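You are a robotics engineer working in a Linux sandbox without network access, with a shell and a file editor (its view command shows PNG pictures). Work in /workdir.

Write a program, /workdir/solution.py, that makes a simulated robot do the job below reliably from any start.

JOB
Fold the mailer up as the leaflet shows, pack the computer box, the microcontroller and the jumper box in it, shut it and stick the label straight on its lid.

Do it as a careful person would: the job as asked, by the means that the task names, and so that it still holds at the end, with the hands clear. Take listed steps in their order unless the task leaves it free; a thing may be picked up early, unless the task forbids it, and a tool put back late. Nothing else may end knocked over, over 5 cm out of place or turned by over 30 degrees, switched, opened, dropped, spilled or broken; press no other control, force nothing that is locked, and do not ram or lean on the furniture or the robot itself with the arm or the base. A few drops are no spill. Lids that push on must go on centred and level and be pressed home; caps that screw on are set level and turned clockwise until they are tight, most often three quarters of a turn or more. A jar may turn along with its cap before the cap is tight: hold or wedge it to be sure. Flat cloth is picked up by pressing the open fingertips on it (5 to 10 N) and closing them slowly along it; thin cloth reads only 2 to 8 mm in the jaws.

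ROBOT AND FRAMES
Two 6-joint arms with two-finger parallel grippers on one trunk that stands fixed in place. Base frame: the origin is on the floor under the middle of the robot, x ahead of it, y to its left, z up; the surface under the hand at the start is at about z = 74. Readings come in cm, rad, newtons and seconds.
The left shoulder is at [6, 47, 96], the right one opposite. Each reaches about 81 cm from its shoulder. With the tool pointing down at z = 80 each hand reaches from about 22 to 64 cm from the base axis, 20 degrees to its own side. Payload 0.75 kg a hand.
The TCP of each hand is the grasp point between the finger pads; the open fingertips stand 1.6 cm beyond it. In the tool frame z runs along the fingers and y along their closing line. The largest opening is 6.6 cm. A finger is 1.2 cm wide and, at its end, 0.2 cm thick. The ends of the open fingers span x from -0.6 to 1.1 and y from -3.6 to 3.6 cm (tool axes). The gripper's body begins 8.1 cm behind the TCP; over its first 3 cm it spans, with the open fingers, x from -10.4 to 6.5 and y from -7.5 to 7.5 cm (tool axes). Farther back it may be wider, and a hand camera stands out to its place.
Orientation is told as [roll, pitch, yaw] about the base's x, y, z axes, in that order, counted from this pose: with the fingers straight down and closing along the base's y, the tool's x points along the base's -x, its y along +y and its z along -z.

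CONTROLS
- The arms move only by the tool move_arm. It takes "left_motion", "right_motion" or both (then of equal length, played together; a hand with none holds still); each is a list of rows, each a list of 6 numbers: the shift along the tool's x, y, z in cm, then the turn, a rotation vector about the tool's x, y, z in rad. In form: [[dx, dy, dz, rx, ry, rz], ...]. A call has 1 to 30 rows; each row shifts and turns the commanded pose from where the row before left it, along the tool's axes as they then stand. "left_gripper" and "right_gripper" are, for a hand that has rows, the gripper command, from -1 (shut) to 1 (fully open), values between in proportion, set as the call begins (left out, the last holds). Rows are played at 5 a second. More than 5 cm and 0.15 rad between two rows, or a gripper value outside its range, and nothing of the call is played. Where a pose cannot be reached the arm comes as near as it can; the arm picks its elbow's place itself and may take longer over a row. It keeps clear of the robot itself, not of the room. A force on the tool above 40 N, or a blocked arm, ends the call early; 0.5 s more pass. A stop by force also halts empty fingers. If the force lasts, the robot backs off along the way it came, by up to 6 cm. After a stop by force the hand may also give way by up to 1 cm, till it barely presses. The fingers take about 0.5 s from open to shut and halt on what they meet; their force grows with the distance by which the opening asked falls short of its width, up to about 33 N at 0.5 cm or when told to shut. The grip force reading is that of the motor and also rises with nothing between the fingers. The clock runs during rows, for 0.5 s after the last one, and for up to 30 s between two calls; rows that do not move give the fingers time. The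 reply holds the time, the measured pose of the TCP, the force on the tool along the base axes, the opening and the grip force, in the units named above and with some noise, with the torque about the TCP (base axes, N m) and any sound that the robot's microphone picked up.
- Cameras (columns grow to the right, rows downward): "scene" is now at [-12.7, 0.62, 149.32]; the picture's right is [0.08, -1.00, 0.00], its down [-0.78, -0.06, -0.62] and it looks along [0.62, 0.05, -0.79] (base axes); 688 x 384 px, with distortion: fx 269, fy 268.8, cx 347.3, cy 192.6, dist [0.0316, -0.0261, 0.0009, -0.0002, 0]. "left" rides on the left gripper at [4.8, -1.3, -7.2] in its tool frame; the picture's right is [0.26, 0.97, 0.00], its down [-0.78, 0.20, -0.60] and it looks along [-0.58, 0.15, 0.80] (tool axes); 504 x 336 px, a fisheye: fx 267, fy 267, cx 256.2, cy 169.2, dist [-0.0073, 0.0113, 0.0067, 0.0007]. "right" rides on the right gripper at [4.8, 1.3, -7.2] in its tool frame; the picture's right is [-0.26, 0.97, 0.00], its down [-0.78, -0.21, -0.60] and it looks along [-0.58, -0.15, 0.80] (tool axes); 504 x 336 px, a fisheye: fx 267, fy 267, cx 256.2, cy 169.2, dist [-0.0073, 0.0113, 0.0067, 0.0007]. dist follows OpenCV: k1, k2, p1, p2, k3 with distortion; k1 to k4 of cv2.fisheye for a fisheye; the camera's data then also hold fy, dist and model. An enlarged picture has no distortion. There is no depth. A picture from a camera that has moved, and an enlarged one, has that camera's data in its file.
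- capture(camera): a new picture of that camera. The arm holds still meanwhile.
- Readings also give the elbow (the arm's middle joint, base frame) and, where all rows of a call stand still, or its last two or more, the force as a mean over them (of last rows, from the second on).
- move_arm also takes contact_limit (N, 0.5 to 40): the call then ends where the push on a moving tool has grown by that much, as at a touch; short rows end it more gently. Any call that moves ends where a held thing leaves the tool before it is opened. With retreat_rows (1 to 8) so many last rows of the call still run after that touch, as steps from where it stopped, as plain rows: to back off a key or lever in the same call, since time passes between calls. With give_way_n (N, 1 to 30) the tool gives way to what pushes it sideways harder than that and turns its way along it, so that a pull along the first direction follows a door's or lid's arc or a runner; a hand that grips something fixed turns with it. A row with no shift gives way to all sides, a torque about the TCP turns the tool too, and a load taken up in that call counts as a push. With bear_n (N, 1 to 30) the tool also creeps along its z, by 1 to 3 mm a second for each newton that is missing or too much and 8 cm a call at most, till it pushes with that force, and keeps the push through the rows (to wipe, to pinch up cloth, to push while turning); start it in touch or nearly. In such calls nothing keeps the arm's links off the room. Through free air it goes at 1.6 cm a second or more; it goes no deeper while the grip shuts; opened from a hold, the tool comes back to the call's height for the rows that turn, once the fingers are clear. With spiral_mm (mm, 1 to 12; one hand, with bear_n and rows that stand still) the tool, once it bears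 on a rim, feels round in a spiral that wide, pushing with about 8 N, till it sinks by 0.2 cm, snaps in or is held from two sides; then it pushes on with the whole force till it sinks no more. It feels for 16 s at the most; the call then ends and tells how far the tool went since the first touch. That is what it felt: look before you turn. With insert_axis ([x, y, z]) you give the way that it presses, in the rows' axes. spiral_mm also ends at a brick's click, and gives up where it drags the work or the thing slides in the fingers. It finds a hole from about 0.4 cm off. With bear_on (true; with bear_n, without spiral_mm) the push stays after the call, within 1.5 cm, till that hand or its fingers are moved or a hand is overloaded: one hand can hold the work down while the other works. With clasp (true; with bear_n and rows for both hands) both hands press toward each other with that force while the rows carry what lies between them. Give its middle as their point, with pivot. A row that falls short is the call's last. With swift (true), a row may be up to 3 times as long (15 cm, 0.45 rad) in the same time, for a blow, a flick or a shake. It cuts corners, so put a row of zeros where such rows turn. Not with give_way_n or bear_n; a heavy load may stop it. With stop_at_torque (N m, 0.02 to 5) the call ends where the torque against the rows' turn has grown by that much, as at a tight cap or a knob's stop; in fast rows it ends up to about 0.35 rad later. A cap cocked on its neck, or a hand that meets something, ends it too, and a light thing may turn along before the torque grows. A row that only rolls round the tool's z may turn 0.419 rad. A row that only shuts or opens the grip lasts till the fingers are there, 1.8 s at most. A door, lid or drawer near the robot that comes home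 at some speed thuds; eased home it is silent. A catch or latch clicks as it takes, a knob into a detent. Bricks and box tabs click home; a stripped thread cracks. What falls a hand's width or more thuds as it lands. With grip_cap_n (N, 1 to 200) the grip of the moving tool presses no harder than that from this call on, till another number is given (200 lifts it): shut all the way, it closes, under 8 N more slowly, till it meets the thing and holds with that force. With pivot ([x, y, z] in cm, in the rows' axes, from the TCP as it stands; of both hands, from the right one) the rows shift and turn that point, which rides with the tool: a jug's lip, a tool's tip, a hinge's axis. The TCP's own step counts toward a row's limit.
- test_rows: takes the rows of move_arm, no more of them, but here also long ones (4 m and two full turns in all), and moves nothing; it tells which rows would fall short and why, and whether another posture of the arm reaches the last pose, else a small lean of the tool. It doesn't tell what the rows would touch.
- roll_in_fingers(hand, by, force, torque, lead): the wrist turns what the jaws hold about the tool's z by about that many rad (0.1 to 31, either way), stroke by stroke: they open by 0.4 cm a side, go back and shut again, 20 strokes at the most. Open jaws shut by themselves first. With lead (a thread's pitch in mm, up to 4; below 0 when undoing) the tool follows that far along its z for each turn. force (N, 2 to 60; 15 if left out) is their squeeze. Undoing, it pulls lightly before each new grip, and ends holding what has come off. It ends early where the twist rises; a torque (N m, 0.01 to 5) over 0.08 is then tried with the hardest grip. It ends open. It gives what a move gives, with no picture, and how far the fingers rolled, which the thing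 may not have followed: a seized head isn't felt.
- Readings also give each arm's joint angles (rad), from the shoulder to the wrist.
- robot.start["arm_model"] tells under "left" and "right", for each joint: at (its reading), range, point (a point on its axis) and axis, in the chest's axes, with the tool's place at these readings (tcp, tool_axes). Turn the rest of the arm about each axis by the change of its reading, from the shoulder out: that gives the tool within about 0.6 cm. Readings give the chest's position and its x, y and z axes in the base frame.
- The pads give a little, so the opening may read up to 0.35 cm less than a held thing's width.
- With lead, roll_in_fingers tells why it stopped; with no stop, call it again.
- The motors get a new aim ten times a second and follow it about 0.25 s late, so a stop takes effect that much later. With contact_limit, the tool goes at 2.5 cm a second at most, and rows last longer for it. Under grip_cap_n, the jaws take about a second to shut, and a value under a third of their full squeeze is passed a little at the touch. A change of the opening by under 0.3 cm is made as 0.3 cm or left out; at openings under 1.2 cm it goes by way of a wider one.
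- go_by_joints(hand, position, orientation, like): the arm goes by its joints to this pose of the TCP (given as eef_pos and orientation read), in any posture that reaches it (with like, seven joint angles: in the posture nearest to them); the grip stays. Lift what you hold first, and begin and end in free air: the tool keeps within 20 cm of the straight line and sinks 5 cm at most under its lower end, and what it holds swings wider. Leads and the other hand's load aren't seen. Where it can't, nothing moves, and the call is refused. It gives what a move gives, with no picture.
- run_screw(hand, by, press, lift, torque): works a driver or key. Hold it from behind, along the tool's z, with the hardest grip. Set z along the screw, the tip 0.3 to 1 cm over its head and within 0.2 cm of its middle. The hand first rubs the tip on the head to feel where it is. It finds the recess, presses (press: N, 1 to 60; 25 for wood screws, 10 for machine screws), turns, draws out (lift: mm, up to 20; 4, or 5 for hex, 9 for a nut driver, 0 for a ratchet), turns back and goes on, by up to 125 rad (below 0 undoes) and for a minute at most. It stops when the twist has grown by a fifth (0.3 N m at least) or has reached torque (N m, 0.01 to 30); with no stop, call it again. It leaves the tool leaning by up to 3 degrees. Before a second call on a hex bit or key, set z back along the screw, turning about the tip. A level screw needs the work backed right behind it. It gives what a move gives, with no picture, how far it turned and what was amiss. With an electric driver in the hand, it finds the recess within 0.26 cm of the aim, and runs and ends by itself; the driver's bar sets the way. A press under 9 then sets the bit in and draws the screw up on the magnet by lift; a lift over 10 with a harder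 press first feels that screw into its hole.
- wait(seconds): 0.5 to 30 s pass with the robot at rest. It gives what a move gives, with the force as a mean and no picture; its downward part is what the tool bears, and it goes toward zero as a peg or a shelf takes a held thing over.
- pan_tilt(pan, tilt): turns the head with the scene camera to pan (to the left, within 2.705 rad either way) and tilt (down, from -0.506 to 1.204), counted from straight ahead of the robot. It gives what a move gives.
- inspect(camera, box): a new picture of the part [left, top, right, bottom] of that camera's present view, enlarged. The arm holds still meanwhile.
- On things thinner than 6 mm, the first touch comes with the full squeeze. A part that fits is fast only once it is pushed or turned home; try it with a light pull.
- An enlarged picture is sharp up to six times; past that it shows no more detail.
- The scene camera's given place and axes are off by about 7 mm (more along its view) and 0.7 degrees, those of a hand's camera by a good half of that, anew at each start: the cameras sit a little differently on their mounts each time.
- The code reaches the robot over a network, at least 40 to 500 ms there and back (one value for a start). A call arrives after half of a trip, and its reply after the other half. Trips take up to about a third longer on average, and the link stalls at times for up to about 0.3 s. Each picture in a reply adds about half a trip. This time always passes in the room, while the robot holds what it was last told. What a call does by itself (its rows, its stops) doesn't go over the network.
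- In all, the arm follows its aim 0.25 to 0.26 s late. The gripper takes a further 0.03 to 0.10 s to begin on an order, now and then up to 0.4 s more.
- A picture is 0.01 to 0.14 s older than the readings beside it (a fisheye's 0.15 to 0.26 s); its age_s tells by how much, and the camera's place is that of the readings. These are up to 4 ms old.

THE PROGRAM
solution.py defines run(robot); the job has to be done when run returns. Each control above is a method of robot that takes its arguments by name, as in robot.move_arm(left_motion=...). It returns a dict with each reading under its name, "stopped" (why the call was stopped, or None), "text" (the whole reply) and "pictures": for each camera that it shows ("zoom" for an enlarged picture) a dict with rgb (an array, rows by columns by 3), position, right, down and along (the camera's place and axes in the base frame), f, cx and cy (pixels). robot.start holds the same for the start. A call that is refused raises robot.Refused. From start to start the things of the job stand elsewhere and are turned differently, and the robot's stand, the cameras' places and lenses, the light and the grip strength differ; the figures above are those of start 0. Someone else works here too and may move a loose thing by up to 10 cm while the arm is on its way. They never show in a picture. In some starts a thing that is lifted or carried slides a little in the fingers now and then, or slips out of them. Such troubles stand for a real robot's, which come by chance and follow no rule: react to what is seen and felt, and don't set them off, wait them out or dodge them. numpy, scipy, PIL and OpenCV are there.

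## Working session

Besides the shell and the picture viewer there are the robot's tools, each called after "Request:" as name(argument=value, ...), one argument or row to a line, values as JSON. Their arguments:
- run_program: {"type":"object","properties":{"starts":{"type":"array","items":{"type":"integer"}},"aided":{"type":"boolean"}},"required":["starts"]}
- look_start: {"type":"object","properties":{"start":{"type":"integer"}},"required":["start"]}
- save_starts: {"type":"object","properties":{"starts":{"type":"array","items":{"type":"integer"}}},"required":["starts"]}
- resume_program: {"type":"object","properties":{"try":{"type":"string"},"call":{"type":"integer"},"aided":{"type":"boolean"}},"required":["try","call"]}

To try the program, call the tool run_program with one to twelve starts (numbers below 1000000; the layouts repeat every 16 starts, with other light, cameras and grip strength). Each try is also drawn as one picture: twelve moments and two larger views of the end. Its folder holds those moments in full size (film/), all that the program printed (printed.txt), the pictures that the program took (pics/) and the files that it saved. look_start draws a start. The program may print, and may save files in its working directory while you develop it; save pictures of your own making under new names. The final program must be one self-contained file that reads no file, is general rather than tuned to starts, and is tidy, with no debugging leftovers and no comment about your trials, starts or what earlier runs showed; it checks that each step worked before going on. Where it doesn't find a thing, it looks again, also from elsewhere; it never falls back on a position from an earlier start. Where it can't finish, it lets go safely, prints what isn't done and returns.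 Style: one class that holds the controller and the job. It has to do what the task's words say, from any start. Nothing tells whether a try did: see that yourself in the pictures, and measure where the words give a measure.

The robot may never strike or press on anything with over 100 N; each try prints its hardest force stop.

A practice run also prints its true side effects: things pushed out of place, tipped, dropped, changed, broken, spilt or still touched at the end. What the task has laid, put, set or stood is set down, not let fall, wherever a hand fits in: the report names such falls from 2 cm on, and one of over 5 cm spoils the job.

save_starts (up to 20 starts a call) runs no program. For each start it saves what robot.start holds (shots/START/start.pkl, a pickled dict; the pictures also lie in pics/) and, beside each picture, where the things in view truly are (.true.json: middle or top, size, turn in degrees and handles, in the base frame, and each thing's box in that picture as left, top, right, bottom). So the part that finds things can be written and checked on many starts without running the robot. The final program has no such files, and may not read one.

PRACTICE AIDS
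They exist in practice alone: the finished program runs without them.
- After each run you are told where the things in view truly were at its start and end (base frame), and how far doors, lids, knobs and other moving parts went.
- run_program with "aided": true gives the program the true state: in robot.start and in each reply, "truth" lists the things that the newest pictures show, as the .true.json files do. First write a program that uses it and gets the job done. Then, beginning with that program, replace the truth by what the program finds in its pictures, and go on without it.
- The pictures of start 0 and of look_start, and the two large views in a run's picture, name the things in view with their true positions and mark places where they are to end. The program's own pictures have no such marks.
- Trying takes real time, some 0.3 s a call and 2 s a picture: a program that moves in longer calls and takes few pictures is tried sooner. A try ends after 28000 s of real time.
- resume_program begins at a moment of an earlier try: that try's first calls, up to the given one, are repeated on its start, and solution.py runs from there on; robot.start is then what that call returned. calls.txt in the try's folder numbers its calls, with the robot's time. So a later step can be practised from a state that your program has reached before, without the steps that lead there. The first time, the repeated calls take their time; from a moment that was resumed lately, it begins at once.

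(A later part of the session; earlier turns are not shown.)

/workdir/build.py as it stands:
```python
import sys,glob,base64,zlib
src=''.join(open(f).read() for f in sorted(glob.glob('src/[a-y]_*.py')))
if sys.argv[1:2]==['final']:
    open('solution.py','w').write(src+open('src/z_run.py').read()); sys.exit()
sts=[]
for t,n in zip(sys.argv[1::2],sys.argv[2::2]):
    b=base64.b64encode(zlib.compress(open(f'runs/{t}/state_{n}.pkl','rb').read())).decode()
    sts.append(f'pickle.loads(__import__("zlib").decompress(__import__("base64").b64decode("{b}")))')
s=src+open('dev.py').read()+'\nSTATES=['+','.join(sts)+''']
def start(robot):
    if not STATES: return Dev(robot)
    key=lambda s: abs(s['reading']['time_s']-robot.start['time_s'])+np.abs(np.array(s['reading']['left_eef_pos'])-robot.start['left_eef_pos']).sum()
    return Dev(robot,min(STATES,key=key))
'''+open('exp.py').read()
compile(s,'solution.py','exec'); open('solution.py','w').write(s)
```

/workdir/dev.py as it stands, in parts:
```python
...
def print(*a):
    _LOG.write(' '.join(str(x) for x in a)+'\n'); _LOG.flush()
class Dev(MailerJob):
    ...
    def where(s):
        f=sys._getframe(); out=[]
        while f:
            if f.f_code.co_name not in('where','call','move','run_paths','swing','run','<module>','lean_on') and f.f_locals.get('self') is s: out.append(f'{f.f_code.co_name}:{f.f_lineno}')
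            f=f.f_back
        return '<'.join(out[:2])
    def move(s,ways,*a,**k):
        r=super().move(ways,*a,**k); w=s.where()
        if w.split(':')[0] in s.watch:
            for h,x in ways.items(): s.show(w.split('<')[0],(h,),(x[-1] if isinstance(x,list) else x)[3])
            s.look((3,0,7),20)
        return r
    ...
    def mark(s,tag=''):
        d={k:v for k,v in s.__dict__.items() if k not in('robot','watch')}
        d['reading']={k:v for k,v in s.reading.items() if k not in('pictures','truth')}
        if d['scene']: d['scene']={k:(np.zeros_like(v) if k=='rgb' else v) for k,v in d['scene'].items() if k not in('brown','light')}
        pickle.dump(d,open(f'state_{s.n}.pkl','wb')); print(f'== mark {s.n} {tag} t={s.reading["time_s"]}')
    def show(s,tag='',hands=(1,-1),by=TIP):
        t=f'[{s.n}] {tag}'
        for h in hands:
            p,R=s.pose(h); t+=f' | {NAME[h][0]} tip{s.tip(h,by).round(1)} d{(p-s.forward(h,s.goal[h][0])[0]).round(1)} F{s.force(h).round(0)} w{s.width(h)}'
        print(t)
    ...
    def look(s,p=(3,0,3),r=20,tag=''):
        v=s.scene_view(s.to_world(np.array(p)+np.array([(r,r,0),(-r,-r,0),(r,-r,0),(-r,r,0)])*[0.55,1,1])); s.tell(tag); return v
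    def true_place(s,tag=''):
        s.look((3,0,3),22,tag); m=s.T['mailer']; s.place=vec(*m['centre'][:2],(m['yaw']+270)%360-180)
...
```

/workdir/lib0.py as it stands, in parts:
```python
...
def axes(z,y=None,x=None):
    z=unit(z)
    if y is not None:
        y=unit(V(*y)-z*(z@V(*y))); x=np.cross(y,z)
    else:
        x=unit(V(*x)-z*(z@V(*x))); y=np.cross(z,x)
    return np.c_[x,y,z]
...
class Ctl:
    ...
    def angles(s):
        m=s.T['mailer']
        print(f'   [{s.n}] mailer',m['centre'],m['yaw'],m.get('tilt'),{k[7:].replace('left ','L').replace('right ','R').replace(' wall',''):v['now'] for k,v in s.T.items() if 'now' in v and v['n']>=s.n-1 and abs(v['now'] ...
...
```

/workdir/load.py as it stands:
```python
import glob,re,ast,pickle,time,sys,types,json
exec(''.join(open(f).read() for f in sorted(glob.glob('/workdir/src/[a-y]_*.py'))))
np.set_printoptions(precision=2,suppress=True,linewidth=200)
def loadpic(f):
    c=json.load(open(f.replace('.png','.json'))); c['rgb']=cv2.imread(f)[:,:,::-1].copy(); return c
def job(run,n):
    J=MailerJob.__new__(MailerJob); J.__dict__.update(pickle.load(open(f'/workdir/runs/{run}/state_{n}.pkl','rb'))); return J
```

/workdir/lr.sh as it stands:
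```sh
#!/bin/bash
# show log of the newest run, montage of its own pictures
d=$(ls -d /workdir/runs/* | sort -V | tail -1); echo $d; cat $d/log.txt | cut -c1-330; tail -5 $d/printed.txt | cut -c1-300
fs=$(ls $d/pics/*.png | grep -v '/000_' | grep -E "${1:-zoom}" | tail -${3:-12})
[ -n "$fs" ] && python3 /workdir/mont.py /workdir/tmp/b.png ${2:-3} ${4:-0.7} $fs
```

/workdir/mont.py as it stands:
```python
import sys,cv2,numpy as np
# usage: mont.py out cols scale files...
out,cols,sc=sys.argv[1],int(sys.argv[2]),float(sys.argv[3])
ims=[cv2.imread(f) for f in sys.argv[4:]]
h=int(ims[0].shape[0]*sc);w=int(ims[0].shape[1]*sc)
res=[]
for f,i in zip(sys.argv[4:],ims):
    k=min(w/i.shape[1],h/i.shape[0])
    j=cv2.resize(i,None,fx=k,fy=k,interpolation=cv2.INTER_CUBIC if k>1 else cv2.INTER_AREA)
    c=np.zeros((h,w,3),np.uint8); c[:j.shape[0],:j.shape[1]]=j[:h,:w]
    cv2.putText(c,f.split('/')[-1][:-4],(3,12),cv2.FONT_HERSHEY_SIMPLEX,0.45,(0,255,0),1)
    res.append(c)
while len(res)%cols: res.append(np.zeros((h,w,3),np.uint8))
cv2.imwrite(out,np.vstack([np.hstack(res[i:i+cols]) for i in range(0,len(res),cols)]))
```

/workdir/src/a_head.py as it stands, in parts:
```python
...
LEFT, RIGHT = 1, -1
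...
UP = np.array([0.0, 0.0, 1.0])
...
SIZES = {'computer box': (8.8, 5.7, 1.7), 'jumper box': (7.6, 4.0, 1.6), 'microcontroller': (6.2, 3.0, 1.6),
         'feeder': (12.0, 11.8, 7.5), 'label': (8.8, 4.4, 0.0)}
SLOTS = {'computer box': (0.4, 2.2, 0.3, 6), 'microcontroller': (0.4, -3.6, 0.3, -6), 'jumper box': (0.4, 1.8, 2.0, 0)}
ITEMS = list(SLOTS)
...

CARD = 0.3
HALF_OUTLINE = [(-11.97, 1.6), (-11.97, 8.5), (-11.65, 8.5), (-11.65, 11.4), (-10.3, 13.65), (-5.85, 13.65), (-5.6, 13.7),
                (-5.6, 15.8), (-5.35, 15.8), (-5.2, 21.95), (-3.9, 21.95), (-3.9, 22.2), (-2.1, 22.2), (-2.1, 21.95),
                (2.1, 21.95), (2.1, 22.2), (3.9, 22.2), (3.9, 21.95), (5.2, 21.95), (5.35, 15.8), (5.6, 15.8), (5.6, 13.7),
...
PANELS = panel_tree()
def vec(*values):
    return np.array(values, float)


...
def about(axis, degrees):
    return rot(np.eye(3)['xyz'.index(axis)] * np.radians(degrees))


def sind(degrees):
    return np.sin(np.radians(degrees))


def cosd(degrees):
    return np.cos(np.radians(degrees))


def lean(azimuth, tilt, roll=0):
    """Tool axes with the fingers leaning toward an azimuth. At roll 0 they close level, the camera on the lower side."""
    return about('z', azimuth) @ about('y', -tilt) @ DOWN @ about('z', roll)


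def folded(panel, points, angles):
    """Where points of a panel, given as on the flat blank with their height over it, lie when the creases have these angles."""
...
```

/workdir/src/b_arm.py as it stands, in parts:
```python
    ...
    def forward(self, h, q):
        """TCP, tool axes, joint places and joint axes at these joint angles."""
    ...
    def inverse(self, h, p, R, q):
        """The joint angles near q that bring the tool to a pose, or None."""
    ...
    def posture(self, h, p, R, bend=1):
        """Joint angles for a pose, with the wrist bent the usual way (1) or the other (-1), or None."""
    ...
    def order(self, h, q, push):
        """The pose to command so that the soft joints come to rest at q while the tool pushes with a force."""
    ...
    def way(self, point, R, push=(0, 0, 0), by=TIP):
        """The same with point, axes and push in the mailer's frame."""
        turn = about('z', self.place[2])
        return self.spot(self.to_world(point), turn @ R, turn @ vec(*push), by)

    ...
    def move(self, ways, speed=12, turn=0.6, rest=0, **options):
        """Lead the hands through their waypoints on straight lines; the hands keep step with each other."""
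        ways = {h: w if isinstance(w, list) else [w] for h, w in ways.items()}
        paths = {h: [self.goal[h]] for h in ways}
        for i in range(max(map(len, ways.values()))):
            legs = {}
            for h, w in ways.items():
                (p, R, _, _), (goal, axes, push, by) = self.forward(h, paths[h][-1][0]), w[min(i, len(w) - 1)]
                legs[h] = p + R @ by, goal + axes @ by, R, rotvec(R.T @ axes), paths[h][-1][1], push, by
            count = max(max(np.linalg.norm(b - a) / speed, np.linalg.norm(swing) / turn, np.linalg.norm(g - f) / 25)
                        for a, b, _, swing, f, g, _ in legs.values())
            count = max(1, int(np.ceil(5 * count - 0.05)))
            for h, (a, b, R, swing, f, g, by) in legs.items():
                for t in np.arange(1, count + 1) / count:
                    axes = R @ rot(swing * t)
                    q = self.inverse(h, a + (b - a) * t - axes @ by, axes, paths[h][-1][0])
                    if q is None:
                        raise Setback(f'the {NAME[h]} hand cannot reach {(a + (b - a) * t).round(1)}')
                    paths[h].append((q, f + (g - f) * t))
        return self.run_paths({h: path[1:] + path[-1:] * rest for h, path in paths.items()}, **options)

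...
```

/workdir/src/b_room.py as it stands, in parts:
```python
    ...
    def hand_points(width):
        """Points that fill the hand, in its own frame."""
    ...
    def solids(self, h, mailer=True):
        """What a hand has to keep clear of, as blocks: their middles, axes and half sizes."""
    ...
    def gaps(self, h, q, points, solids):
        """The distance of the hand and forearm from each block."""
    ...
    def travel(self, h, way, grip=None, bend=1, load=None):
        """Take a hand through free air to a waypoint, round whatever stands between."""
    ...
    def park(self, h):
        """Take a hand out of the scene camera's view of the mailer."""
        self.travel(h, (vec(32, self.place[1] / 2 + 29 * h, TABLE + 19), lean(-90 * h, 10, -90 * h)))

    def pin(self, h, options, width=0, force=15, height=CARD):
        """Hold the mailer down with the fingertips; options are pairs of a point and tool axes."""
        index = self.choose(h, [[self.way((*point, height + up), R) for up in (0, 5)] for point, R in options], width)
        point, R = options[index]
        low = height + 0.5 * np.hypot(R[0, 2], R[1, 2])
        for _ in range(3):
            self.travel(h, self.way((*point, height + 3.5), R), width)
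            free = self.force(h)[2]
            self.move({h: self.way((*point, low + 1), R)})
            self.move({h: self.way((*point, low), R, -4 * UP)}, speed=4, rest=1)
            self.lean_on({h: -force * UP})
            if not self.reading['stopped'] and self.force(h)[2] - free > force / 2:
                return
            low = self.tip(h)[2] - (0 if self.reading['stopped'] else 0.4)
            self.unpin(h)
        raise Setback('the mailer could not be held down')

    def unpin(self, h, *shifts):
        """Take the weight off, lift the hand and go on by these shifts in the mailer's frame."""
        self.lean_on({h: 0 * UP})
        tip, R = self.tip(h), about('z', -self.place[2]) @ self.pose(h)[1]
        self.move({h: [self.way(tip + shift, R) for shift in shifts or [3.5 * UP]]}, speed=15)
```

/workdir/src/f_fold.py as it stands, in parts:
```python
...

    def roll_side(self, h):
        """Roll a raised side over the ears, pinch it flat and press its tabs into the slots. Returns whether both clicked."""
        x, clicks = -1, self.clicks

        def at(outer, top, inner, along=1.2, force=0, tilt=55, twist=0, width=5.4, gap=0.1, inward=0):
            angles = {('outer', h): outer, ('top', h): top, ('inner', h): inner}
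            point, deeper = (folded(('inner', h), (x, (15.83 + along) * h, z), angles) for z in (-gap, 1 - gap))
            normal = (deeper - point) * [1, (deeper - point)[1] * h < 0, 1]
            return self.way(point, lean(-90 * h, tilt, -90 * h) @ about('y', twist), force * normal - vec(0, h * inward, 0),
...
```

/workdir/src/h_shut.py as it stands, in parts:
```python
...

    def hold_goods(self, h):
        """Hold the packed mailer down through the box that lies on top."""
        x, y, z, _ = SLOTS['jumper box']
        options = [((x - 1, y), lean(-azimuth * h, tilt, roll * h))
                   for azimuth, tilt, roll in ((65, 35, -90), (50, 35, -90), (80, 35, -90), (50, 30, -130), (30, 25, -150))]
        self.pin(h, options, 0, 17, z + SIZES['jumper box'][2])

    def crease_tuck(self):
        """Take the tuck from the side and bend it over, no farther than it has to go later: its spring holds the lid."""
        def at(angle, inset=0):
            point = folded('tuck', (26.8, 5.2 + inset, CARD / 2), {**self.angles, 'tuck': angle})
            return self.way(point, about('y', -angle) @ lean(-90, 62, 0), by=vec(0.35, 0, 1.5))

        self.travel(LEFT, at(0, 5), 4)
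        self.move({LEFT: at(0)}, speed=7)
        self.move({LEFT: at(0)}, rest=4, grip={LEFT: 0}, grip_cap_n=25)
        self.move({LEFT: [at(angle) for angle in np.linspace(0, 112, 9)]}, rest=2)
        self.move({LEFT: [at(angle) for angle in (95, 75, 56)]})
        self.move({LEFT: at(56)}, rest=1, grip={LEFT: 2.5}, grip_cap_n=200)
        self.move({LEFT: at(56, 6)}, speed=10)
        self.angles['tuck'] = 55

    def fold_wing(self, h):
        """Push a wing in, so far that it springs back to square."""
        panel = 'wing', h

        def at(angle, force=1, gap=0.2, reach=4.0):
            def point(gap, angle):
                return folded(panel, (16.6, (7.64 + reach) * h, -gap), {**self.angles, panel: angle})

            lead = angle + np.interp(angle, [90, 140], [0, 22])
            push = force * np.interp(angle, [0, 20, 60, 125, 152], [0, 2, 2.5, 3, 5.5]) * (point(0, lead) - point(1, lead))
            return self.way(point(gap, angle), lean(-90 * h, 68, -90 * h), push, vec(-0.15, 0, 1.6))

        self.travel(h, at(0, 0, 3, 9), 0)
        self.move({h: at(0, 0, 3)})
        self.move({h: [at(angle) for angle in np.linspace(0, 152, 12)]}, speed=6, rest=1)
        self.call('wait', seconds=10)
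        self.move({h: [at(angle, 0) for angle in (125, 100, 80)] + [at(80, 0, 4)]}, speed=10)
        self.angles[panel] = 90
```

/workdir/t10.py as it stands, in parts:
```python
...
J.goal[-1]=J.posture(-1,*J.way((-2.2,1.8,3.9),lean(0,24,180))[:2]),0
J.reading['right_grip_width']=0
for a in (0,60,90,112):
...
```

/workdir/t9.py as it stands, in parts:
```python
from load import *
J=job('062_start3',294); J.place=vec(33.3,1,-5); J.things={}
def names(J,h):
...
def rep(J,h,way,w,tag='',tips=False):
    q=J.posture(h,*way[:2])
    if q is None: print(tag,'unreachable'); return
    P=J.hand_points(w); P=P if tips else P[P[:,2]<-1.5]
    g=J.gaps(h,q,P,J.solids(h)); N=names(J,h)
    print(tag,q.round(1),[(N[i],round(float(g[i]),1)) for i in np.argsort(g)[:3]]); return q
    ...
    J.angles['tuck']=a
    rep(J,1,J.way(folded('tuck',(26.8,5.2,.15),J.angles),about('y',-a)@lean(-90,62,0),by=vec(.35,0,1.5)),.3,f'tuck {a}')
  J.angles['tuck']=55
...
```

```bash
cd /workdir; python3 - <<'E'
s=open('/workdir/src/h_shut.py').read()
a=s.index('    def hold_goods'); b=s.index('    def crease_tuck')
s=s[:a]+'''    def hold_goods(self, h):
        """Hold the packed mailer down through the box that lies on top."""
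        x, y, z, _ = SLOTS['jumper box']
        self.pin(h, [((x - 1.6, y + 0.6 * h), lean(0, tilt, 180)) for tilt in (10, 5)], 0, 16, z + SIZES['jumper box'][2])

    def hold_wall(self, h):
        """Hold the mailer down by the top of a side wall, from outside the lid's way."""
        self.pin(h, [((-0.5, 8.4 * h), lean(-azimuth * h, 48, -90 * h)) for azimuth in (90, 105)], 0, 10, RIM)

'''+s[b:]
open('/workdir/src/h_shut.py','w').write(s)
s=open('/workdir/src/a_head.py').read()
s=s.replace("CARD = 0.3\n","CARD = 0.3\nRIM = 6.6\n")
open('/workdir/src/a_head.py','w').write(s)
s=open('/workdir/src/b_room.py').read()
s=s.replace("low = height + 0.5 * np.hypot(R[0, 2], R[1, 2])","low = height + 0.5 * abs(R[2, 0]) + 0.25 * abs(R[2, 1])")
open('/workdir/src/b_room.py','w').write(s)
E
cat > exp.py <<'E'
@guarded
def run(c):
    c.watch=('crease_tuck','fold_wing')
    c.hold_wall(-1); c.show('pin'); c.look((3,0,10),24)
    c.crease_tuck(); c.unpin(-1); c.true_place(); c.mark('tuck')
    for h in (1,-1):
        c.park(h); c.hold_goods(-h); c.show('pin'); c.fold_wing(h); c.unpin(-h,9*UP); c.true_place(); c.mark('wing')
    c.park(1); c.park(-1); c.true_place(); c.mark('wings')
E
sed -i 's/s.look((3,0,7),20)/s.look((3,0,9),23)/' dev.py
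python3 build.py 063_start3 353
```

```text
(no output)
```

Request:
resume_program(
  try="063_start3",
  call=353,
  aided=true,
)

```text
start 3: the program ran to its end; ended at 610 s after 11 calls; force stops 0; side effects: parcel flap is still touched; parcel right side is still touched; parcel right roll is still touched; picture: runs/064_start3/film.png
truly, at the start (base frame, cm): mailer middle [34.5, -0.3, 74.1], turned -94.0 degrees; computer box middle [49.2, 21.6, 74.8], turned -86.0 degrees; mailer inside top [34.9, -0.3, 74.3], turned -94.0 degrees; microcontroller middle [29.3, -25.9, 74.8], turned 1.0 degrees; jumper box middle [62.8, 24.2, 74.8], turned -38.0 degrees; label middle [47.9, -23.3, 81.6], turned -80.0 degrees; mailer left wall top middle [35.7, 15.2, 74.1], turned to 0.0 degrees (shut 90.0, open 0.0); mailer left outer wall middle [35.4, 11.7, 74.1], turned to -0.0 degrees (shut 90.0, open 0.0); mailer left inner wall middle [35.9, 18.6, 74.1], turned to 0.0 degrees (shut 90.0, open 0.0); mailer left back ear middle [44.0, 10.0, 74.1], turned to 0.0 degrees (shut 90.0, open 0.0); mailer left front ear middle [26.7, 11.4, 74.1], turned to -0.0 degrees (shut 90.0, open 0.0); mailer right inner wall middle [33.1, -19.1, 74.1], turned to 0.0 degrees (shut 90.0, open 0.0); mailer right wall top middle [33.4, -15.7, 74.1], turned to 0.0 degrees (shut 90.0, open 0.0); mailer right outer wall middle [33.6, -12.2, 74.1], turned to -0.0 degrees (shut 90.0, open 0.0); mailer left lid wing middle [52.7, 8.4, 74.1], turned to 0.0 degrees (shut 90.0, open 0.0); mailer back wall middle [43.3, -0.9, 74.1], turned to -0.0 degrees (shut 90.0, open 0.0)
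truly, at the end (base frame, cm): mailer middle [34.2, 1.7, 74.2], turned -99.0 degrees; computer box middle [35.1, 3.8, 75.2], turned -9.0 degrees; mailer inside top [34.6, 1.6, 74.3], turned -99.0 degrees; microcontroller middle [33.6, -2.2, 75.1], turned 171.0 degrees; jumper box middle [35.5, 3.7, 76.8], turned -8.0 degrees; label middle [47.9, -23.3, 81.6], turned -80.0 degrees; mailer right wall top middle [32.9, -6.6, 80.5], turned to 87.7 degrees (shut 90.0, open 0.0); mailer right outer wall middle [32.8, -7.0, 77.3], turned to 90.3 degrees (shut 90.0, open 0.0); mailer right inner wall middle [32.9, -6.3, 77.4], turned to 91.6 degrees (shut 90.0, open 0.0); mailer right front ear middle [29.8, -6.2, 77.1], turned to 90.0 degrees (shut 90.0, open 0.0); mailer right back ear middle [36.0, -7.2, 77.2], turned to 89.8 degrees (shut 90.0, open 0.0); mailer tuck flap middle [40.1, 0.8, 94.2], turned to 1.5 degrees (shut 90.0, open 0.0); mailer right lid wing middle [38.5, -9.1, 86.0], turned to -1.0 degrees (shut 90.0, open 0.0); mailer left lid wing middle [41.1, 10.7, 86.0], turned to 11.7 degrees (shut 90.0, open 0.0); mailer front wall middle [28.6, 2.6, 77.3], turned to 90.5 degrees (shut 90.0, open 0.0); mailer lid middle [40.0, 0.8, 85.9], turned to -0.7 degrees (shut 90.0, open 0.0)
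truly, parts that move: mailer left wall top turns from 90 (shut) to 0 (open) degrees: 0 at the start, 0 to 92.3 on the way, 92.3 at the end; mailer left outer wall turns from 90 (shut) to 0 (open) degrees: -0 at the start, -0 to 89.6 on the way, 89.6 at the end; mailer left inner wall turns from 90 (shut) to 0 (open) degrees: 0 at the start, 0 to 87.1 on the way, 87.1 at the end; mailer left back ear turns from 90 (shut) to 0 (open) degrees: 0 at the start, 0 to 89.5 on the way, 89.5 at the end; mailer left front ear turns from 90 (shut) to 0 (open) degrees: -0 at the start, -0 to 89.5 on the way, 89.5 at the end; mailer right inner wall turns from 90 (shut) to 0 (open) degrees: 0 at the start, 0 to 91.6 on the way, 91.6 at the end; mailer right wall top turns from 90 (shut) to 0 (open) degrees: 0 at the start, 0 to 87.7 on the way, 87.7 at the end; mailer right outer wall turns from 90 (shut) to 0 (open) degrees: -0 at the start, -0 to 90.3 on the way, 90.3 at the end
```

```bash
cd /workdir; ./lr.sh zoom 4 24 0.5
```

```text
/workdir/runs/064_start3
[357] pin | l tip[-7.  27.2 17.3] d[-0.2  0.1 -0.1] F[-0.  0.  2.] w4.56 | r tip[-1.1 -8.7  6.4] d[-0.2  0.1 -0. ] F[-2. -2. 15.] w0.0
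       M [34.2, 1.7] -9.0  {}
[361] crease_tuck:976 | l tip[ 6.3  4.9 21.4] d[-0.1 -0.3  0.1] F[-6.  4.  1.] w3.96
       M [34.2, 1.7] -9.0  {}
[363] crease_tuck:977 | l tip[ 6.4  4.9 21.4] d[-0.  -0.3  0.2] F[-3.  3.  0.] w0.2
       M [34.2, 1.7] -9.0  {'tuck flap': 2}
Traceback (most recent call last):
  File "solution.py", line 1067, in run
    try: f(start(robot))
         ~^^^^^^^^^^^^^^
  File "solution.py", line 1080, in run
    c.crease_tuck(); c.unpin(-1); c.true_place(); c.mark('tuck')
    ~~~~~~~~~~~~~^^
  File "solution.py", line 978, in crease_tuck
    self.move({LEFT: [at(angle) for angle in np.linspace(0, 112, 9)]}, rest=2)
    ~~~~~~~~~^^^^^^^^^^^^^^^^^^^^^^^^^^^^^^^^^^^^^^^^^^^^^^^^^^^^^^^^^^^^^^^^^
  File "solution.py", line 1034, in move
    r=super().move(ways,*a,**k); w=s.where()
  File "solution.py", line 289, in move
    raise Setback(f'the {NAME[h]} hand cannot reach {(a + (b - a) * t).round(1)}')
<run_path>.Setback: the left hand cannot reach [38.8  6.2 94.4]
```

```bash
cd /workdir; sed -i 's/about(.y., -angle) @ lean(-90, 62, 0)/about('"'y'"', -angle) @ lean(-90, 62, 180)/' src/h_shut.py
cat > fake.py <<'E'
# offline dry run: ideal arms, reports tight spots
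from load import *
class Fake(MailerJob):
    lim=0.8; card=False; quiet=False
    def __init__(s,run='062_start3',n=294):
        s.__dict__.update(pickle.load(open(f'/workdir/runs/{run}/state_{n}.pkl','rb'))); s.w={1:0,-1:0}; s.n=0; s.rows=0; s.notes=[]; s.held=0.3
        s.reading['stopped']=None
    def joints(s,h): return s.goal[h][0]
    def width(s,h): return s.w[h]
    def force(s,h): return -s.goal[h][1]
    def anchor(s,h): pass
    def call(s,control,**k): s.n+=1; return {}
    def where(s):
        f=sys._getframe(); out=[]
        while f:
            if f.f_code.co_name not in('where','call','move','run_paths','swing','run','<module>','lean_on','glide') and f.f_locals.get('self') is s: out.append(f'{f.f_code.co_name}:{f.f_lineno}')
            f=f.f_back
        return '<'.join(out[:2])
    def run_paths(s,paths,grip=None,carrying=False,**o):
        w=s.where()
        for h,g in (grip or {}).items(): s.w[h]=g or (s.held if 'grip_cap_n' in o else 0)
        if w.startswith('roll_side') and o.get('grip_cap_n')==200: s.clicks+=2
        for h,path in paths.items():
            s.n+=1+len(path)//31; s.rows+=len(path); card=s.card or w.startswith('travel')
            sol=s.solids(h); N=['deck','table','leaf']+list(s.things)+list(map(str,PANELS))+['hand']*12; P=s.hand_points(s.w[h]); G=[]
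            Q=np.array([s.goal[h][0]]+[q for q,_ in path]); jump=np.abs(np.diff(Q,axis=0)).max()
            for q,push in path[::2]+path[-1:]:
                g=s.gaps(h,q,P,sol); p,R,_,_=s.forward(h,q); p2,R2=s.order(h,q,push); qq=s.inverse(h,p2,R2,q)
                if qq is None: s.notes.append(f'{w} h{h} command out of reach')
                else: g[0]=s.gaps(h,qq,P,[c[:1] for c in sol])[0]-1.2
                g[1]+=1.6
                if not w.startswith('travel'): g[3+len(s.things):3+len(s.things)+len(PANELS)]=s.gaps(h,q,P[P[:,2]<-5],sol)[3+len(s.things):3+len(s.things)+len(PANELS)] if s.card else 9
                G.append(g)
            g=np.min(G,0); bad=[(N[i],round(float(g[i]),1)) for i in np.argsort(g)[:3] if g[i]<s.lim and not(N[i] in ITEMS and g[i]>-1.0 and ('carry' in w or 'pin' in w))]
            if bad or jump>0.35: s.notes.append(f'{w} h{h} {bad}'+(f' jump {jump:.2f}' if jump>0.35 else ''))
            s.goal[h]=path[-1]
        return True
    def jump(s,h,p,R,bend=1): s.goal[h]=s.posture(h,p,R,bend),np.zeros(3)
    def report(s,tag=''):
        print(f'-- {tag} calls {s.n} rows {s.rows}',*dict.fromkeys(s.notes),sep='\n   '); s.notes=[]
E
cat > t11.py <<'E'
from fake import *
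for place in ((34.2,1.7,-9),(33,5,0),(33,-4,-10),(36,0,0)):
    c=Fake('063_start3',353); c.place=vec(*place); c.things={k:v for k,v in c.things.items() if k not in ITEMS}
    try:
        c.hold_wall(-1); c.crease_tuck(); c.unpin(-1)
        for h in (1,-1):
            c.park(h); c.hold_goods(-h); c.fold_wing(h); c.unpin(-h,9*UP)
        c.park(1); c.park(-1)
    except Setback as e: print(e)
    c.report(place)
E
python3 t11.py
```

```text
-- (34.2, 1.7, -9) calls 41 rows 330
   travel:480<pin:502 h-1 [('tuck', 0.2)]
   travel:480<pin:502 h1 [('tuck', 0.0)]
-- (33, 5, 0) calls 41 rows 324
   travel:480<pin:502 h-1 [('tuck', 0.3)]
   travel:480<pin:502 h1 [('tuck', 0.5)]
   travel:480<fold_wing:996 h-1 [('label', 0.4)]
   fold_wing:997 h-1 [('label', 0.1)]
   fold_wing:998 h-1 [('label', 0.8)]
-- (33, -4, -10) calls 41 rows 332
   travel:480<pin:502 h-1 [('tuck', 0.5)]
   travel:480<pin:502 h1 [('tuck', 0.5)]
-- (36, 0, 0) calls 41 rows 323
   travel:480<pin:502 h-1 [('tuck', 0.5)]
   travel:480<pin:502 h1 [('tuck', 0.1)]
   travel:480<fold_wing:996 h-1 [('label', 0.1), ('feeder', 0.5)]
   fold_wing:997 h-1 [('feeder', -0.1), ('label', 0.1)]
   fold_wing:998 h-1 [('label', 0.1), ('feeder', 0.5)]
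```

```bash
cd /workdir; python3 - <<'E'
s=open('/workdir/src/h_shut.py').read()
s=s.replace("return self.way(point(gap, angle), lean(-90 * h, 68, -90 * h), push, vec(-0.15, 0, 1.6))","return self.way(point(gap, angle), lean(-90 * h, np.interp(angle, [0, 100], [45, 68]), -90 * h), push, vec(-0.15, 0, 1.6))")
s=s.replace("(26.8, 5.2 + inset, CARD / 2)","(27.2, 5.4 + inset, CARD / 2)").replace("np.linspace(0, 112, 9)","np.linspace(0, 100, 9)").replace("(95, 75, 56)","(85, 68, 50)").replace("at(56","at(50").replace("self.angles['tuck'] = 55","self.angles['tuck'] = 48")
open('/workdir/src/h_shut.py','w').write(s)
E
cat > t11.py <<'E'
from fake import *
for place in ((34.2,1.7,-9),(33,5,0),(33,-4,-10),(36,0,0)):
    c=Fake('063_start3',353); c.place=vec(*place); c.things={k:v for k,v in c.things.items() if k not in ITEMS}; c.card=True
    try:
        for h in (1,-1):
            c.hold_goods(-h); c.fold_wing(h); c.park(h); c.unpin(-h,6*UP)
        c.park(1); c.hold_wall(-1); c.crease_tuck()
    except Setback as e: print(e)
    c.report(place)
from t9 import rep
for a in (80,90,100,110):
    c.angles['tuck']=a
    rep(c,1,c.way(folded('tuck',(27.2,5.4,.15),c.angles),about('y',-a)@lean(-90,62,180),by=vec(.35,0,1.5)),.3,f'tuck {a}',True)
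E
python3 t11.py
cat > exp.py <<'E'
@guarded
def run(c):
    c.watch=('crease_tuck','fold_wing')
    for h in (1,-1):
        c.hold_goods(-h); c.show('pin'); c.fold_wing(h); c.park(h); c.unpin(-h,6*UP); c.true_place(); c.mark('wing')
    c.park(1); c.hold_wall(-1); c.show('pin'); c.look((3,0,10),24)
    c.crease_tuck(); c.true_place(); c.mark('tuck')
E
python3 build.py 063_start3 353
```

```text
-- (34.2, 1.7, -9) calls 38 rows 300
   fold_wing:998 h1 [("('wing', 1)", -0.1)]
   fold_wing:1000 h1 [("('wing', 1)", -0.1)]
   travel:480<pin:502 h1 [('hand', -4.9), ('hand', -3.9), ('hand', -2.2)]
   pin:504<hold_goods:963 h1 [('hand', -4.9), ('hand', -2.2), ('hand', -2.1)]
   pin:505<hold_goods:963 h1 [('hand', -4.9), ('hand', -2.2), ('hand', -1.9)]
   pin:506<hold_goods:963 h1 [('hand', -4.9), ('hand', -2.1), ('hand', -1.9)]
   travel:480<fold_wing:996 h-1 [('hand', -2.4), ('hand', -2.2), ('hand', -0.7)]
   fold_wing:998 h-1 [("('wing', -1)", -0.1)]
   fold_wing:1000 h-1 [("('wing', -1)", -0.1)]
-- (33, 5, 0) calls 37 rows 299
   fold_wing:998 h1 [("('wing', 1)", -0.1)]
   fold_wing:1000 h1 [("('wing', 1)", -0.1)]
   travel:480<pin:502 h1 [('hand', -4.9), ('hand', -3.9), ('hand', -2.2)]
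   pin:504<hold_goods:963 h1 [('hand', -4.9), ('hand', -2.3), ('hand', -2.1)]
   pin:505<hold_goods:963 h1 [('hand', -4.9), ('hand', -2.3), ('hand', -1.9)]
   pin:506<hold_goods:963 h1 [('hand', -4.9), ('hand', -2.3), ('hand', -1.9)]
   travel:480<fold_wing:996 h-1 [('hand', -2.4), ('hand', -2.3), ('hand', -0.9)]
   fold_wing:998 h-1 [("('wing', -1)", -0.1)]
   fold_wing:1000 h-1 [("('wing', -1)", -0.1)]
-- (33, -4, -10) calls 38 rows 304
   fold_wing:998 h1 [("('wing', 1)", -0.1)]
   fold_wing:1000 h1 [("('wing', 1)", -0.1)]
   travel:480<pin:502 h1 [('hand', -4.9), ('hand', -3.9), ('hand', -2.2)]
   pin:504<hold_goods:963 h1 [('hand', -4.9), ('hand', -2.1), ('hand', -1.8)]
   pin:505<hold_goods:963 h1 [('hand', -4.9), ('hand', -1.9), ('hand', -1.7)]
   pin:506<hold_goods:963 h1 [('hand', -4.9), ('hand', -1.9), ('hand', -1.5)]
   travel:480<fold_wing:996 h-1 [('hand', -2.4), ('hand', -2.2), ('hand', -0.6)]
   fold_wing:998 h-1 [("('wing', -1)", -0.1)]
   fold_wing:1000 h-1 [("('wing', -1)", -0.1)]
-- (36, 0, 0) calls 37 rows 297
   fold_wing:998 h1 [("('wing', 1)", -0.1)]
   fold_wing:1000 h1 [("('wing', 1)", -0.1)]
   travel:480<pin:502 h1 [('hand', -4.9), ('hand', -3.9), ('hand', -2.2)]
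   pin:504<hold_goods:963 h1 [('hand', -4.9), ('hand', -2.1), ('hand', -2.0)]
   pin:505<hold_goods:963 h1 [('hand', -4.9), ('hand', -2.0), ('hand', -1.9)]
   pin:506<hold_goods:963 h1 [('hand', -4.9), ('hand', -1.9), ('hand', -1.8)]
   travel:480<fold_wing:996 h-1 [('hand', -2.4), ('hand', -2.3), ('hand', -1.1)]
   fold_wing:998 h-1 [("('wing', -1)", -0.1)]
   fold_wing:1000 h-1 [("('wing', -1)", -0.1)]
tuck 80 [ 0.8  0.4  2.2  2.8  1.  -1.3] [('tuck', -0.0), ("('wing', 1)", 0.2), ('lid', 3.6)]
tuck 90 [ 0.8  0.5  2.2  2.8  1.2 -1.4] [('tuck', -0.0), ("('wing', 1)", 0.1), ('lid', 3.5)]
tuck 100 [ 0.8  0.6  2.2  2.8  1.3 -1.6] [('tuck', -0.0), ("('wing', 1)", 0.1), ('lid', 3.4)]
tuck 110 [ 0.8  0.7  2.2  2.8  1.5 -1.8] [('tuck', -0.0), ("('wing', 1)", 0.1), ('lid', 3.2)]
```

Request:
resume_program(
  try="063_start3",
  call=353,
  aided=true,
)

```text
start 3: the program ran to its end; ended at 640 s after 20 calls; force stops 0; side effects: none; picture: runs/065_start3/film.png
truly, at the start (base frame, cm): mailer middle [34.5, -0.3, 74.1], turned -94.0 degrees; computer box middle [49.2, 21.6, 74.8], turned -86.0 degrees; mailer inside top [34.9, -0.3, 74.3], turned -94.0 degrees; microcontroller middle [29.3, -25.9, 74.8], turned 1.0 degrees; jumper box middle [62.8, 24.2, 74.8], turned -38.0 degrees; label middle [47.9, -23.3, 81.6], turned -80.0 degrees; mailer left wall top middle [35.7, 15.2, 74.1], turned to 0.0 degrees (shut 90.0, open 0.0); mailer left outer wall middle [35.4, 11.7, 74.1], turned to -0.0 degrees (shut 90.0, open 0.0); mailer left inner wall middle [35.9, 18.6, 74.1], turned to 0.0 degrees (shut 90.0, open 0.0); mailer left back ear middle [44.0, 10.0, 74.1], turned to 0.0 degrees (shut 90.0, open 0.0); mailer left front ear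 middle [26.7, 11.4, 74.1], turned to -0.0 degrees (shut 90.0, open 0.0); mailer right inner wall middle [33.1, -19.1, 74.1], turned to 0.0 degrees (shut 90.0, open 0.0); mailer right wall top middle [33.4, -15.7, 74.1], turned to 0.0 degrees (shut 90.0, open 0.0); mailer right outer wall middle [33.6, -12.2, 74.1], turned to -0.0 degrees (shut 90.0, open 0.0); mailer left lid wing middle [52.7, 8.4, 74.1], turned to 0.0 degrees (shut 90.0, open 0.0); mailer back wall middle [43.3, -0.9, 74.1], turned to -0.0 degrees (shut 90.0, open 0.0)
truly, at the end (base frame, cm): mailer middle [34.2, 1.7, 74.1], turned -99.0 degrees; computer box middle [35.1, 3.8, 75.1], turned -9.0 degrees; mailer inside top [34.6, 1.6, 74.3], turned -99.0 degrees; microcontroller middle [33.6, -2.2, 75.1], turned 171.0 degrees; jumper box middle [35.4, 3.7, 76.8], turned -8.0 degrees; mailer lid middle [40.1, 0.8, 85.9], turned to -1.5 degrees (shut 90.0, open 0.0); mailer left lid wing middle [39.0, 8.8, 86.1], turned to 87.9 degrees (shut 90.0, open 0.0); mailer front wall middle [28.6, 2.6, 77.3], turned to 90.5 degrees (shut 90.0, open 0.0); mailer left wall top middle [35.5, 10.1, 80.4], turned to 92.2 degrees (shut 90.0, open 0.0); mailer right wall top middle [32.9, -6.7, 80.5], turned to 87.7 degrees (shut 90.0, open 0.0); mailer left inner wall middle [35.5, 9.7, 77.3], turned to 87.1 degrees (shut 90.0, open 0.0); mailer back wall middle [39.8, 0.8, 77.3], turned to 89.3 degrees (shut 90.0, open 0.0); mailer tuck flap middle [40.4, 0.7, 94.2], turned to -0.0 degrees (shut 90.0, open 0.0); mailer left outer wall middle [35.6, 10.4, 77.3], turned to 89.6 degrees (shut 90.0, open 0.0); mailer right inner wall middle [32.9, -6.4, 77.4], turned to 91.6 degrees (shut 90.0, open 0.0); mailer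 left back ear middle [38.7, 9.6, 77.2], turned to 89.5 degrees (shut 90.0, open 0.0)
truly, parts that move: mailer left wall top turns from 90 (shut) to 0 (open) degrees: 0 at the start, 0 to 92.3 on the way, 92.2 at the end; mailer left outer wall turns from 90 (shut) to 0 (open) degrees: -0 at the start, -0 to 89.6 on the way, 89.6 at the end; mailer left inner wall turns from 90 (shut) to 0 (open) degrees: 0 at the start, 0 to 87.1 on the way, 87.1 at the end; mailer left back ear turns from 90 (shut) to 0 (open) degrees: 0 at the start, 0 to 89.5 on the way, 89.5 at the end; mailer left front ear turns from 90 (shut) to 0 (open) degrees: -0 at the start, -0 to 89.5 on the way, 89.5 at the end; mailer right inner wall turns from 90 (shut) to 0 (open) degrees: 0 at the start, 0 to 91.6 on the way, 91.6 at the end; mailer right wall top turns from 90 (shut) to 0 (open) degrees: 0 at the start, 0 to 87.7 on the way, 87.7 at the end; mailer right outer wall turns from 90 (shut) to 0 (open) degrees: -0 at the start, -0 to -0 on the way, -0 at the end
```

```bash
cd /workdir; ./lr.sh zoom 4 24 0.5
```

```text
/workdir/runs/065_start3
[357] pin | l tip[-7.  27.3 17.2] d[-0.2  0.2 -0.2] F[-1. -0.  1.] w4.56 | r tip[-1.3  1.   3.5] d[-0.  0. -0.] F[-2. -4. 23.] w0.0
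[360] fold_wing:997 | l tip[ 9.  11.3 10.9] d[-0.3 -0.3 -0. ] F[-6.  2.  1.] w0.0
       M [34.2, 1.7] -9.0  {}
[362] fold_wing:998 | l tip[ 4.5  4.8 11.4] d[0.7 0.4 0.2] F[-6.  3.  2.] w0.0
       M [34.2, 1.7] -9.0  {'Llid wing': 146, 'lid': -4}
[365] fold_wing:1000 | l tip[ 2.7 12.3 11.3] d[-0.2 -0.1  0.1] F[ 4. -2. -3.] w0.0
       M [34.2, 1.7] -9.0  {'Llid wing': 88}
       M [34.2, 1.7] -9.0  {'lid': -2}
== mark 370 wing t=630.9
   NOTE 371 travel:480<pin:502 ['left hand out of reach, approached as far as the arm can: row 26 (row 26: the arm would meet the other arm; short by 2.6 cm and 0.0 rad)']
   NOTE 373 travel:483<pin:502 ['left hand out of reach, approached as far as the arm can: row 1 (row 1: the arm would meet the other arm; short by 3.2 cm and 0.0 rad)']
st):
  File "solution.py", line 1067, in run
    try: f(start(robot))
         ~^^^^^^^^^^^^^^
  File "solution.py", line 1080, in run
    c.hold_goods(-h); c.show('pin'); c.fold_wing(h); c.park(h); c.unpin(-h,6*UP); c.true_place(); c.mark('wing')
    ~~~~~~~~~~~~^^^^
  File "solution.py", line 963, in hold_goods
    self.pin(h, [((x - 1.6, y + 0.6 * h), lean(0, tilt, 180)) for tilt in (10, 5)], 0, 16, z + SIZES['jumper box'][2])
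    ~~~~~~~~^^^^^^^^^^^^^^^^^^^^^^^^^^^^^^^^^^^^^^^^^^^^^^^^^^^^^^^^^^^^^^^^^^^^^^^^^^^^^^^^^^^^^^^^^^^^^^^^^^^^^^^^^^
  File "solution.py", line 502, in pin
    self.travel(h, self.way((*point, height + 3.5), R), width)
    ~~~~~~~~~~~^^^^^^^^^^^^^^^^^^^^^^^^^^^^^^^^^^^^^^^^^^^^^^^
  File "solution.py", line 487, in travel
    raise Setback(f'the {NAME[h]} hand did not get to {way[0].round(1)}')
<run_path>.Setback: the left hand did not get to [33.   4.3 82.7]
```

```bash
cd /workdir; cat > t12.py <<'E'
from load import *
for lam,tau,s,t in ((0,50,4.2,-12),(5,75,4.1,-12),(12,95,4,-10),(20,100,4,-3),(30,104,4,5),(48,110,4,17),(62,113,4,26),(70,110,3.6,26),(70,110,3.6,20)):
    A={('wall',1):90,'lid':lam,'tuck':tau}
    F=folded('tuck',(23+s,0,0),A); d=vec(cosd(t),0,sind(t)); o=folded('lid',(11.97,0,0),A); e=folded('lid',(12.97,0,0),A)-o
    w,u=np.linalg.solve(np.c_[d,-e][[0,2]],(o-F)[[0,2]])
    print(lam,tau,t,'front',F[[0,2]].round(1),'tip',folded('tuck',(28.6,0,0),A)[[0,2]].round(1),'w %.1f u %.1f'%(w,u))
E
python3 t12.py
```

```text
0 50 -12 front [ 2.5 20.3] tip [ 1.5 21.2] w 3.3 u 13.1
5 75 -12 front [ 0.7 18.3] tip [-0.8 18.6] w 4.3 u 11.0
12 95 -10 front [-0.5 16.2] tip [-2.  15.7] w 4.5 u 9.2
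20 100 -3 front [-1.6 14.9] tip [-3.  14.1] w 4.5 u 8.7
30 104 5 front [-2.8 13.3] tip [-4.  12.2] w 4.5 u 8.3
48 110 17 front [-4.2 10.2] tip [-4.8  8.7] w 4.6 u 7.4
62 113 26 front [-4.6  7.7] tip [-4.7  6.1] w 4.8 u 6.8
70 110 26 front [-4.8  6.6] tip [-4.8  4.6] w 5.0 u 6.5
70 110 20 front [-4.8  6.6] tip [-4.8  4.6] w 5.6 u 5.7
```

```bash
cd /workdir; cat >> src/h_shut.py <<'E'

    def shut_lid(self):
        """With one finger on the tuck and one on the lid, lead the tuck in behind the front wall, then press the lid down."""
        def face(panel, x, lid, tuck):
            angles = {**self.angles, 'lid': lid, 'tuck': tuck}
            point, deeper = (folded(panel, (x, 0, z), angles) for z in (0, 1))
            return point, deeper - point

        def on_tuck(lid, tuck, tilt, width, along=4.0, gap=0):
            point, inward = face('tuck', 23 + along, lid, tuck)
            push = (tuck - 50) / 19 * inward + np.interp(lid, [12, 30], [0, 1.8]) * face('lid', 20, lid, tuck)[1]
            return self.way(point - gap * inward, lean(0, tilt, -90), push, vec(0.35, width / 2 + 0.05, 1.6))

        def on_lid(lid, tilt, along, force=2, gap=0):
            point, inward = face('lid', 11.97 + along, lid, 90)
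            return self.way(point - gap * inward, lean(0, tilt, -90), force * inward, vec(0.35, -2.45, 1.6))

        self.travel(LEFT, on_tuck(0, 50, -12, 6, gap=4), 6)
        self.move({LEFT: on_tuck(0, 50, -12, 6, gap=1)})
        self.move({LEFT: [on_tuck(*step, 6) for step in ((0, 55, -12), (5, 75, -12), (12, 95, -10))]}, speed=4)
        self.move({LEFT: on_tuck(14, 97, -8, 4.7)}, grip={LEFT: 4.7}, speed=2, rest=1)
        self.move({LEFT: [on_tuck(*step, 4.7) for step in ((20, 100, -3), (30, 104, 5), (48, 110, 17))]}, speed=4)
        self.move({LEFT: [on_tuck(*step, 4.7) for step in ((55, 112, 22), (62, 113, 26))]}, speed=3)
        self.move({LEFT: on_tuck(71, 110, 26, 4.7, 3.8)}, speed=3)
        self.move({LEFT: [on_lid(74, 18, 8.2), on_lid(77, 10, 9.3)]}, speed=3)
        self.move({LEFT: [on_lid(84, 8, 9.3), on_lid(90, 8, 9.3, 3), on_lid(92, 8, 9.3, 5)]}, speed=3, rest=1)
        self.call('wait', seconds=20)
        self.move({LEFT: [on_lid(90, 8, 9.3, 0), on_lid(90, 8, 9.3, 0, 5)]}, speed=6)
        self.angles.update({'lid': 90, 'tuck': 90})
E
sed -i 's/np.linspace(0, 152, 12)/np.linspace(0, 158, 12)/; s/\[0, 20, 60, 125, 152\], \[0, 2, 2.5, 3, 5.5\]/[0, 20, 60, 125, 158], [0, 2, 2.5, 3, 6]/' src/h_shut.py
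cat > t11.py <<'E'
from fake import *
for place in ((34.2,1.7,-9),(33,5,0),(33,-4,-10),(36,0,0)):
    c=Fake('063_start3',353); c.place=vec(*place); c.things={k:v for k,v in c.things.items() if k not in ITEMS}
    try:
        for h in (1,-1):
            c.hold_goods(-h); c.fold_wing(h); c.park(h); c.unpin(-h,6*UP); c.park(-h)
        c.hold_wall(-1); c.crease_tuck(); c.shut_lid(); c.park(1); c.unpin(-1)
    except Setback as e: print(e)
    c.report(place)
E
python3 t11.py
cat > exp.py <<'E'
@guarded
def run(c):
    c.watch=('crease_tuck','fold_wing','shut_lid')
    c.park(-1)
    for h in (-1,):
        c.hold_goods(-h); c.show('pin'); c.fold_wing(h); c.park(h); c.unpin(-h,6*UP); c.park(-h); c.true_place(); c.mark('wing')
    c.hold_wall(-1); c.show('pin'); c.look((3,0,10),24)
    c.crease_tuck(); c.true_place(); c.mark('tuck')
    c.shut_lid(); c.park(1); c.unpin(-1); c.park(-1); c.true_place(); c.mark('shut'); c.call('wait',seconds=30); c.look()
E
python3 build.py 065_start3 370
```

```text
the left hand cannot reach [43.5  0.6 98.2]
-- (34.2, 1.7, -9) calls 37 rows 304
the left hand cannot reach [42.4  5.4 98.2]
-- (33, 5, 0) calls 37 rows 302
the left hand cannot reach [42.3 -5.3 98.2]
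-- (33, -4, -10) calls 37 rows 306
the left hand cannot reach [45.4  0.3 98.2]
-- (36, 0, 0) calls 37 rows 298
```

```bash
cd /workdir; python3 - <<'E'
s=open('/workdir/src/h_shut.py').read()
s=s.replace("""        def on_tuck(lid""","""        def axes(lid, tilt):
            return about('x', np.interp(lid, [0, 62], [-32, -8])) @ lean(0, tilt, -90)

        def on_tuck(lid""")
s=s.replace("lean(0, tilt, -90), push, vec(0.35, width / 2 + 0.05, 1.6))","axes(lid, tilt), push, vec(0, width / 2 + 0.05, 1.6))")
s=s.replace("lean(0, tilt, -90), force * inward, vec(0.35, -2.45, 1.6))","axes(lid, tilt), force * inward, vec(0, -2.45, 1.6))")
s=s.replace("on_tuck(0, 50, -12, 6, gap=4)","on_tuck(0, 50, -12, 6, gap=3)")
open('/workdir/src/h_shut.py','w').write(s)
E
python3 t11.py; python3 build.py 065_start3 370
```

```text
the left hand cannot reach [29.7  2.4 81.1]
-- (34.2, 1.7, -9) calls 43 rows 349
the left hand cannot reach [29.   5.  83.7]
-- (33, 5, 0) calls 42 rows 341
the left hand cannot reach [41.7 -5.  97.3]
-- (33, -4, -10) calls 37 rows 306
the left hand cannot reach [31.8  0.  82.8]
-- (36, 0, 0) calls 42 rows 339
```

```bash
cd /workdir; cat > t12.py <<'E'
from t9 import *
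J.angles.update({('wing',1):90,('wing',-1):90})
for place in ((34,1,-5),(33,-4,-10)):
  J.place=vec(*place); J.goal[-1]=J.posture(-1,*J.way((-.5,-8.4,6.8),lean(90,48,90))[:2]),0; J.reading['right_grip_width']=0
  for roll in (-90,90):
    for lam,tau,s,t,side,gap in ((0,50,4.2,-12,-38,3),(12,95,4,-10,-32,0),(30,104,4,5,-20,0),(62,113,4,26,-8,0),(70,110,3.6,26,-8,0)):
        J.angles.update({'lid':lam,'tuck':tau})
        F=folded('tuck',(23+s,0,-gap),J.angles)
        rep(J,1,J.way(F,about('x',side)@lean(0,t,roll),by=vec(0,-2.4*np.sign(roll),1.6)),4.7,f'{roll} {lam}')
E
python3 t12.py
```

```text
-90 0 [0.7 0.7 1.  0.7 1.3 2. ] [('tuck', 4.0), ('lid', 7.0), ("('wing', 1)", 8.3)]
-90 12 [0.8 0.6 1.3 0.6 1.1 2. ] [('lid', 1.5), ('tuck', 1.7), ("('wing', 1)", 4.2)]
-90 30 [1.  0.5 1.5 0.2 0.9 2.4] [('lid', 1.5), ('tuck', 1.6), ("('wing', 1)", 4.3)]
-90 62 unreachable
-90 70 unreachable
90 0 [ 0.7  0.7  1.   0.7  1.3 -1.1] [('tuck', 3.8), ('lid', 6.7), ("('wing', 1)", 7.9)]
90 12 [ 0.8  0.6  1.3  0.6  1.1 -1.2] [('lid', 1.5), ('tuck', 1.6), ("('wing', 1)", 3.6)]
90 30 [ 1.   0.5  1.5  0.2  0.9 -0.8] [('lid', 1.5), ('tuck', 1.6), ("('wing', 1)", 4.2)]
90 62 [ 1.2  0.5  1.6 -0.5  0.7 -0.1] [('lid', 1.9), ('tuck', 2.0), ("('wall', -1)", 3.9)]
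90 70 [ 1.2  0.5  1.6 -0.6  0.7 -0. ] [('tuck', 1.8), ('lid', 1.9), ("('wall', -1)", 3.1)]
-90 0 unreachable
-90 12 [0.9 0.7 1.  0.6 1.2 2. ] [('lid', 1.5), ('tuck', 1.7), ("('wing', 1)", 4.2)]
-90 30 [1.  0.6 1.3 0.2 1.  2.3] [('lid', 1.5), ('tuck', 1.6), ("('wing', 1)", 4.3)]
-90 62 [ 1.2  0.6  1.4 -0.5  0.8  3. ] [('lid', 2.0), ('tuck', 2.0), ("('wall', -1)", 4.0)]
-90 70 [ 1.2  0.6  1.5 -0.5  0.8  3. ] [('tuck', 1.8), ('lid', 1.9), ("('wall', -1)", 3.1)]
90 0 unreachable
90 12 [ 0.9  0.7  1.   0.6  1.2 -1.1] [('lid', 1.5), ('tuck', 1.6), ("('wing', 1)", 3.6)]
90 30 [ 1.   0.6  1.3  0.2  1.  -0.8] [('lid', 1.5), ('tuck', 1.6), ("('wing', 1)", 4.2)]
90 62 [ 1.2  0.6  1.4 -0.5  0.8 -0.2] [('lid', 1.9), ('tuck', 2.0), ("('wall', -1)", 3.9)]
90 70 [ 1.2  0.6  1.5 -0.5  0.8 -0.2] [('tuck', 1.8), ('lid', 1.9), ("('wall', -1)", 3.1)]
```

```bash
cd /workdir; python3 - <<'E'
s=open('/workdir/src/h_shut.py').read()
s=s.replace("np.interp(lid, [0, 62], [-32, -8])) @ lean(0, tilt, -90)","np.interp(lid, [0, 62], [-42, -12])) @ lean(0, tilt, 90)")
s=s.replace("vec(0, width / 2 + 0.05, 1.6)","vec(0.7, -width / 2 - 0.05, 1.6)").replace("vec(0, -2.45, 1.6)","vec(0.7, 2.45, 1.6)")
s=s.replace("on_tuck(0, 50, -12, 6","on_tuck(0, 50, -7, 6").replace("(0, 55, -12)","(0, 55, -8)")
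open('/workdir/src/h_shut.py','w').write(s)
E
python3 t11.py; python3 build.py 065_start3 370
```

```text
-- (34.2, 1.7, -9) calls 51 rows 395
-- (33, 5, 0) calls 51 rows 392
-- (33, -4, -10) calls 51 rows 397
-- (36, 0, 0) calls 51 rows 388
```

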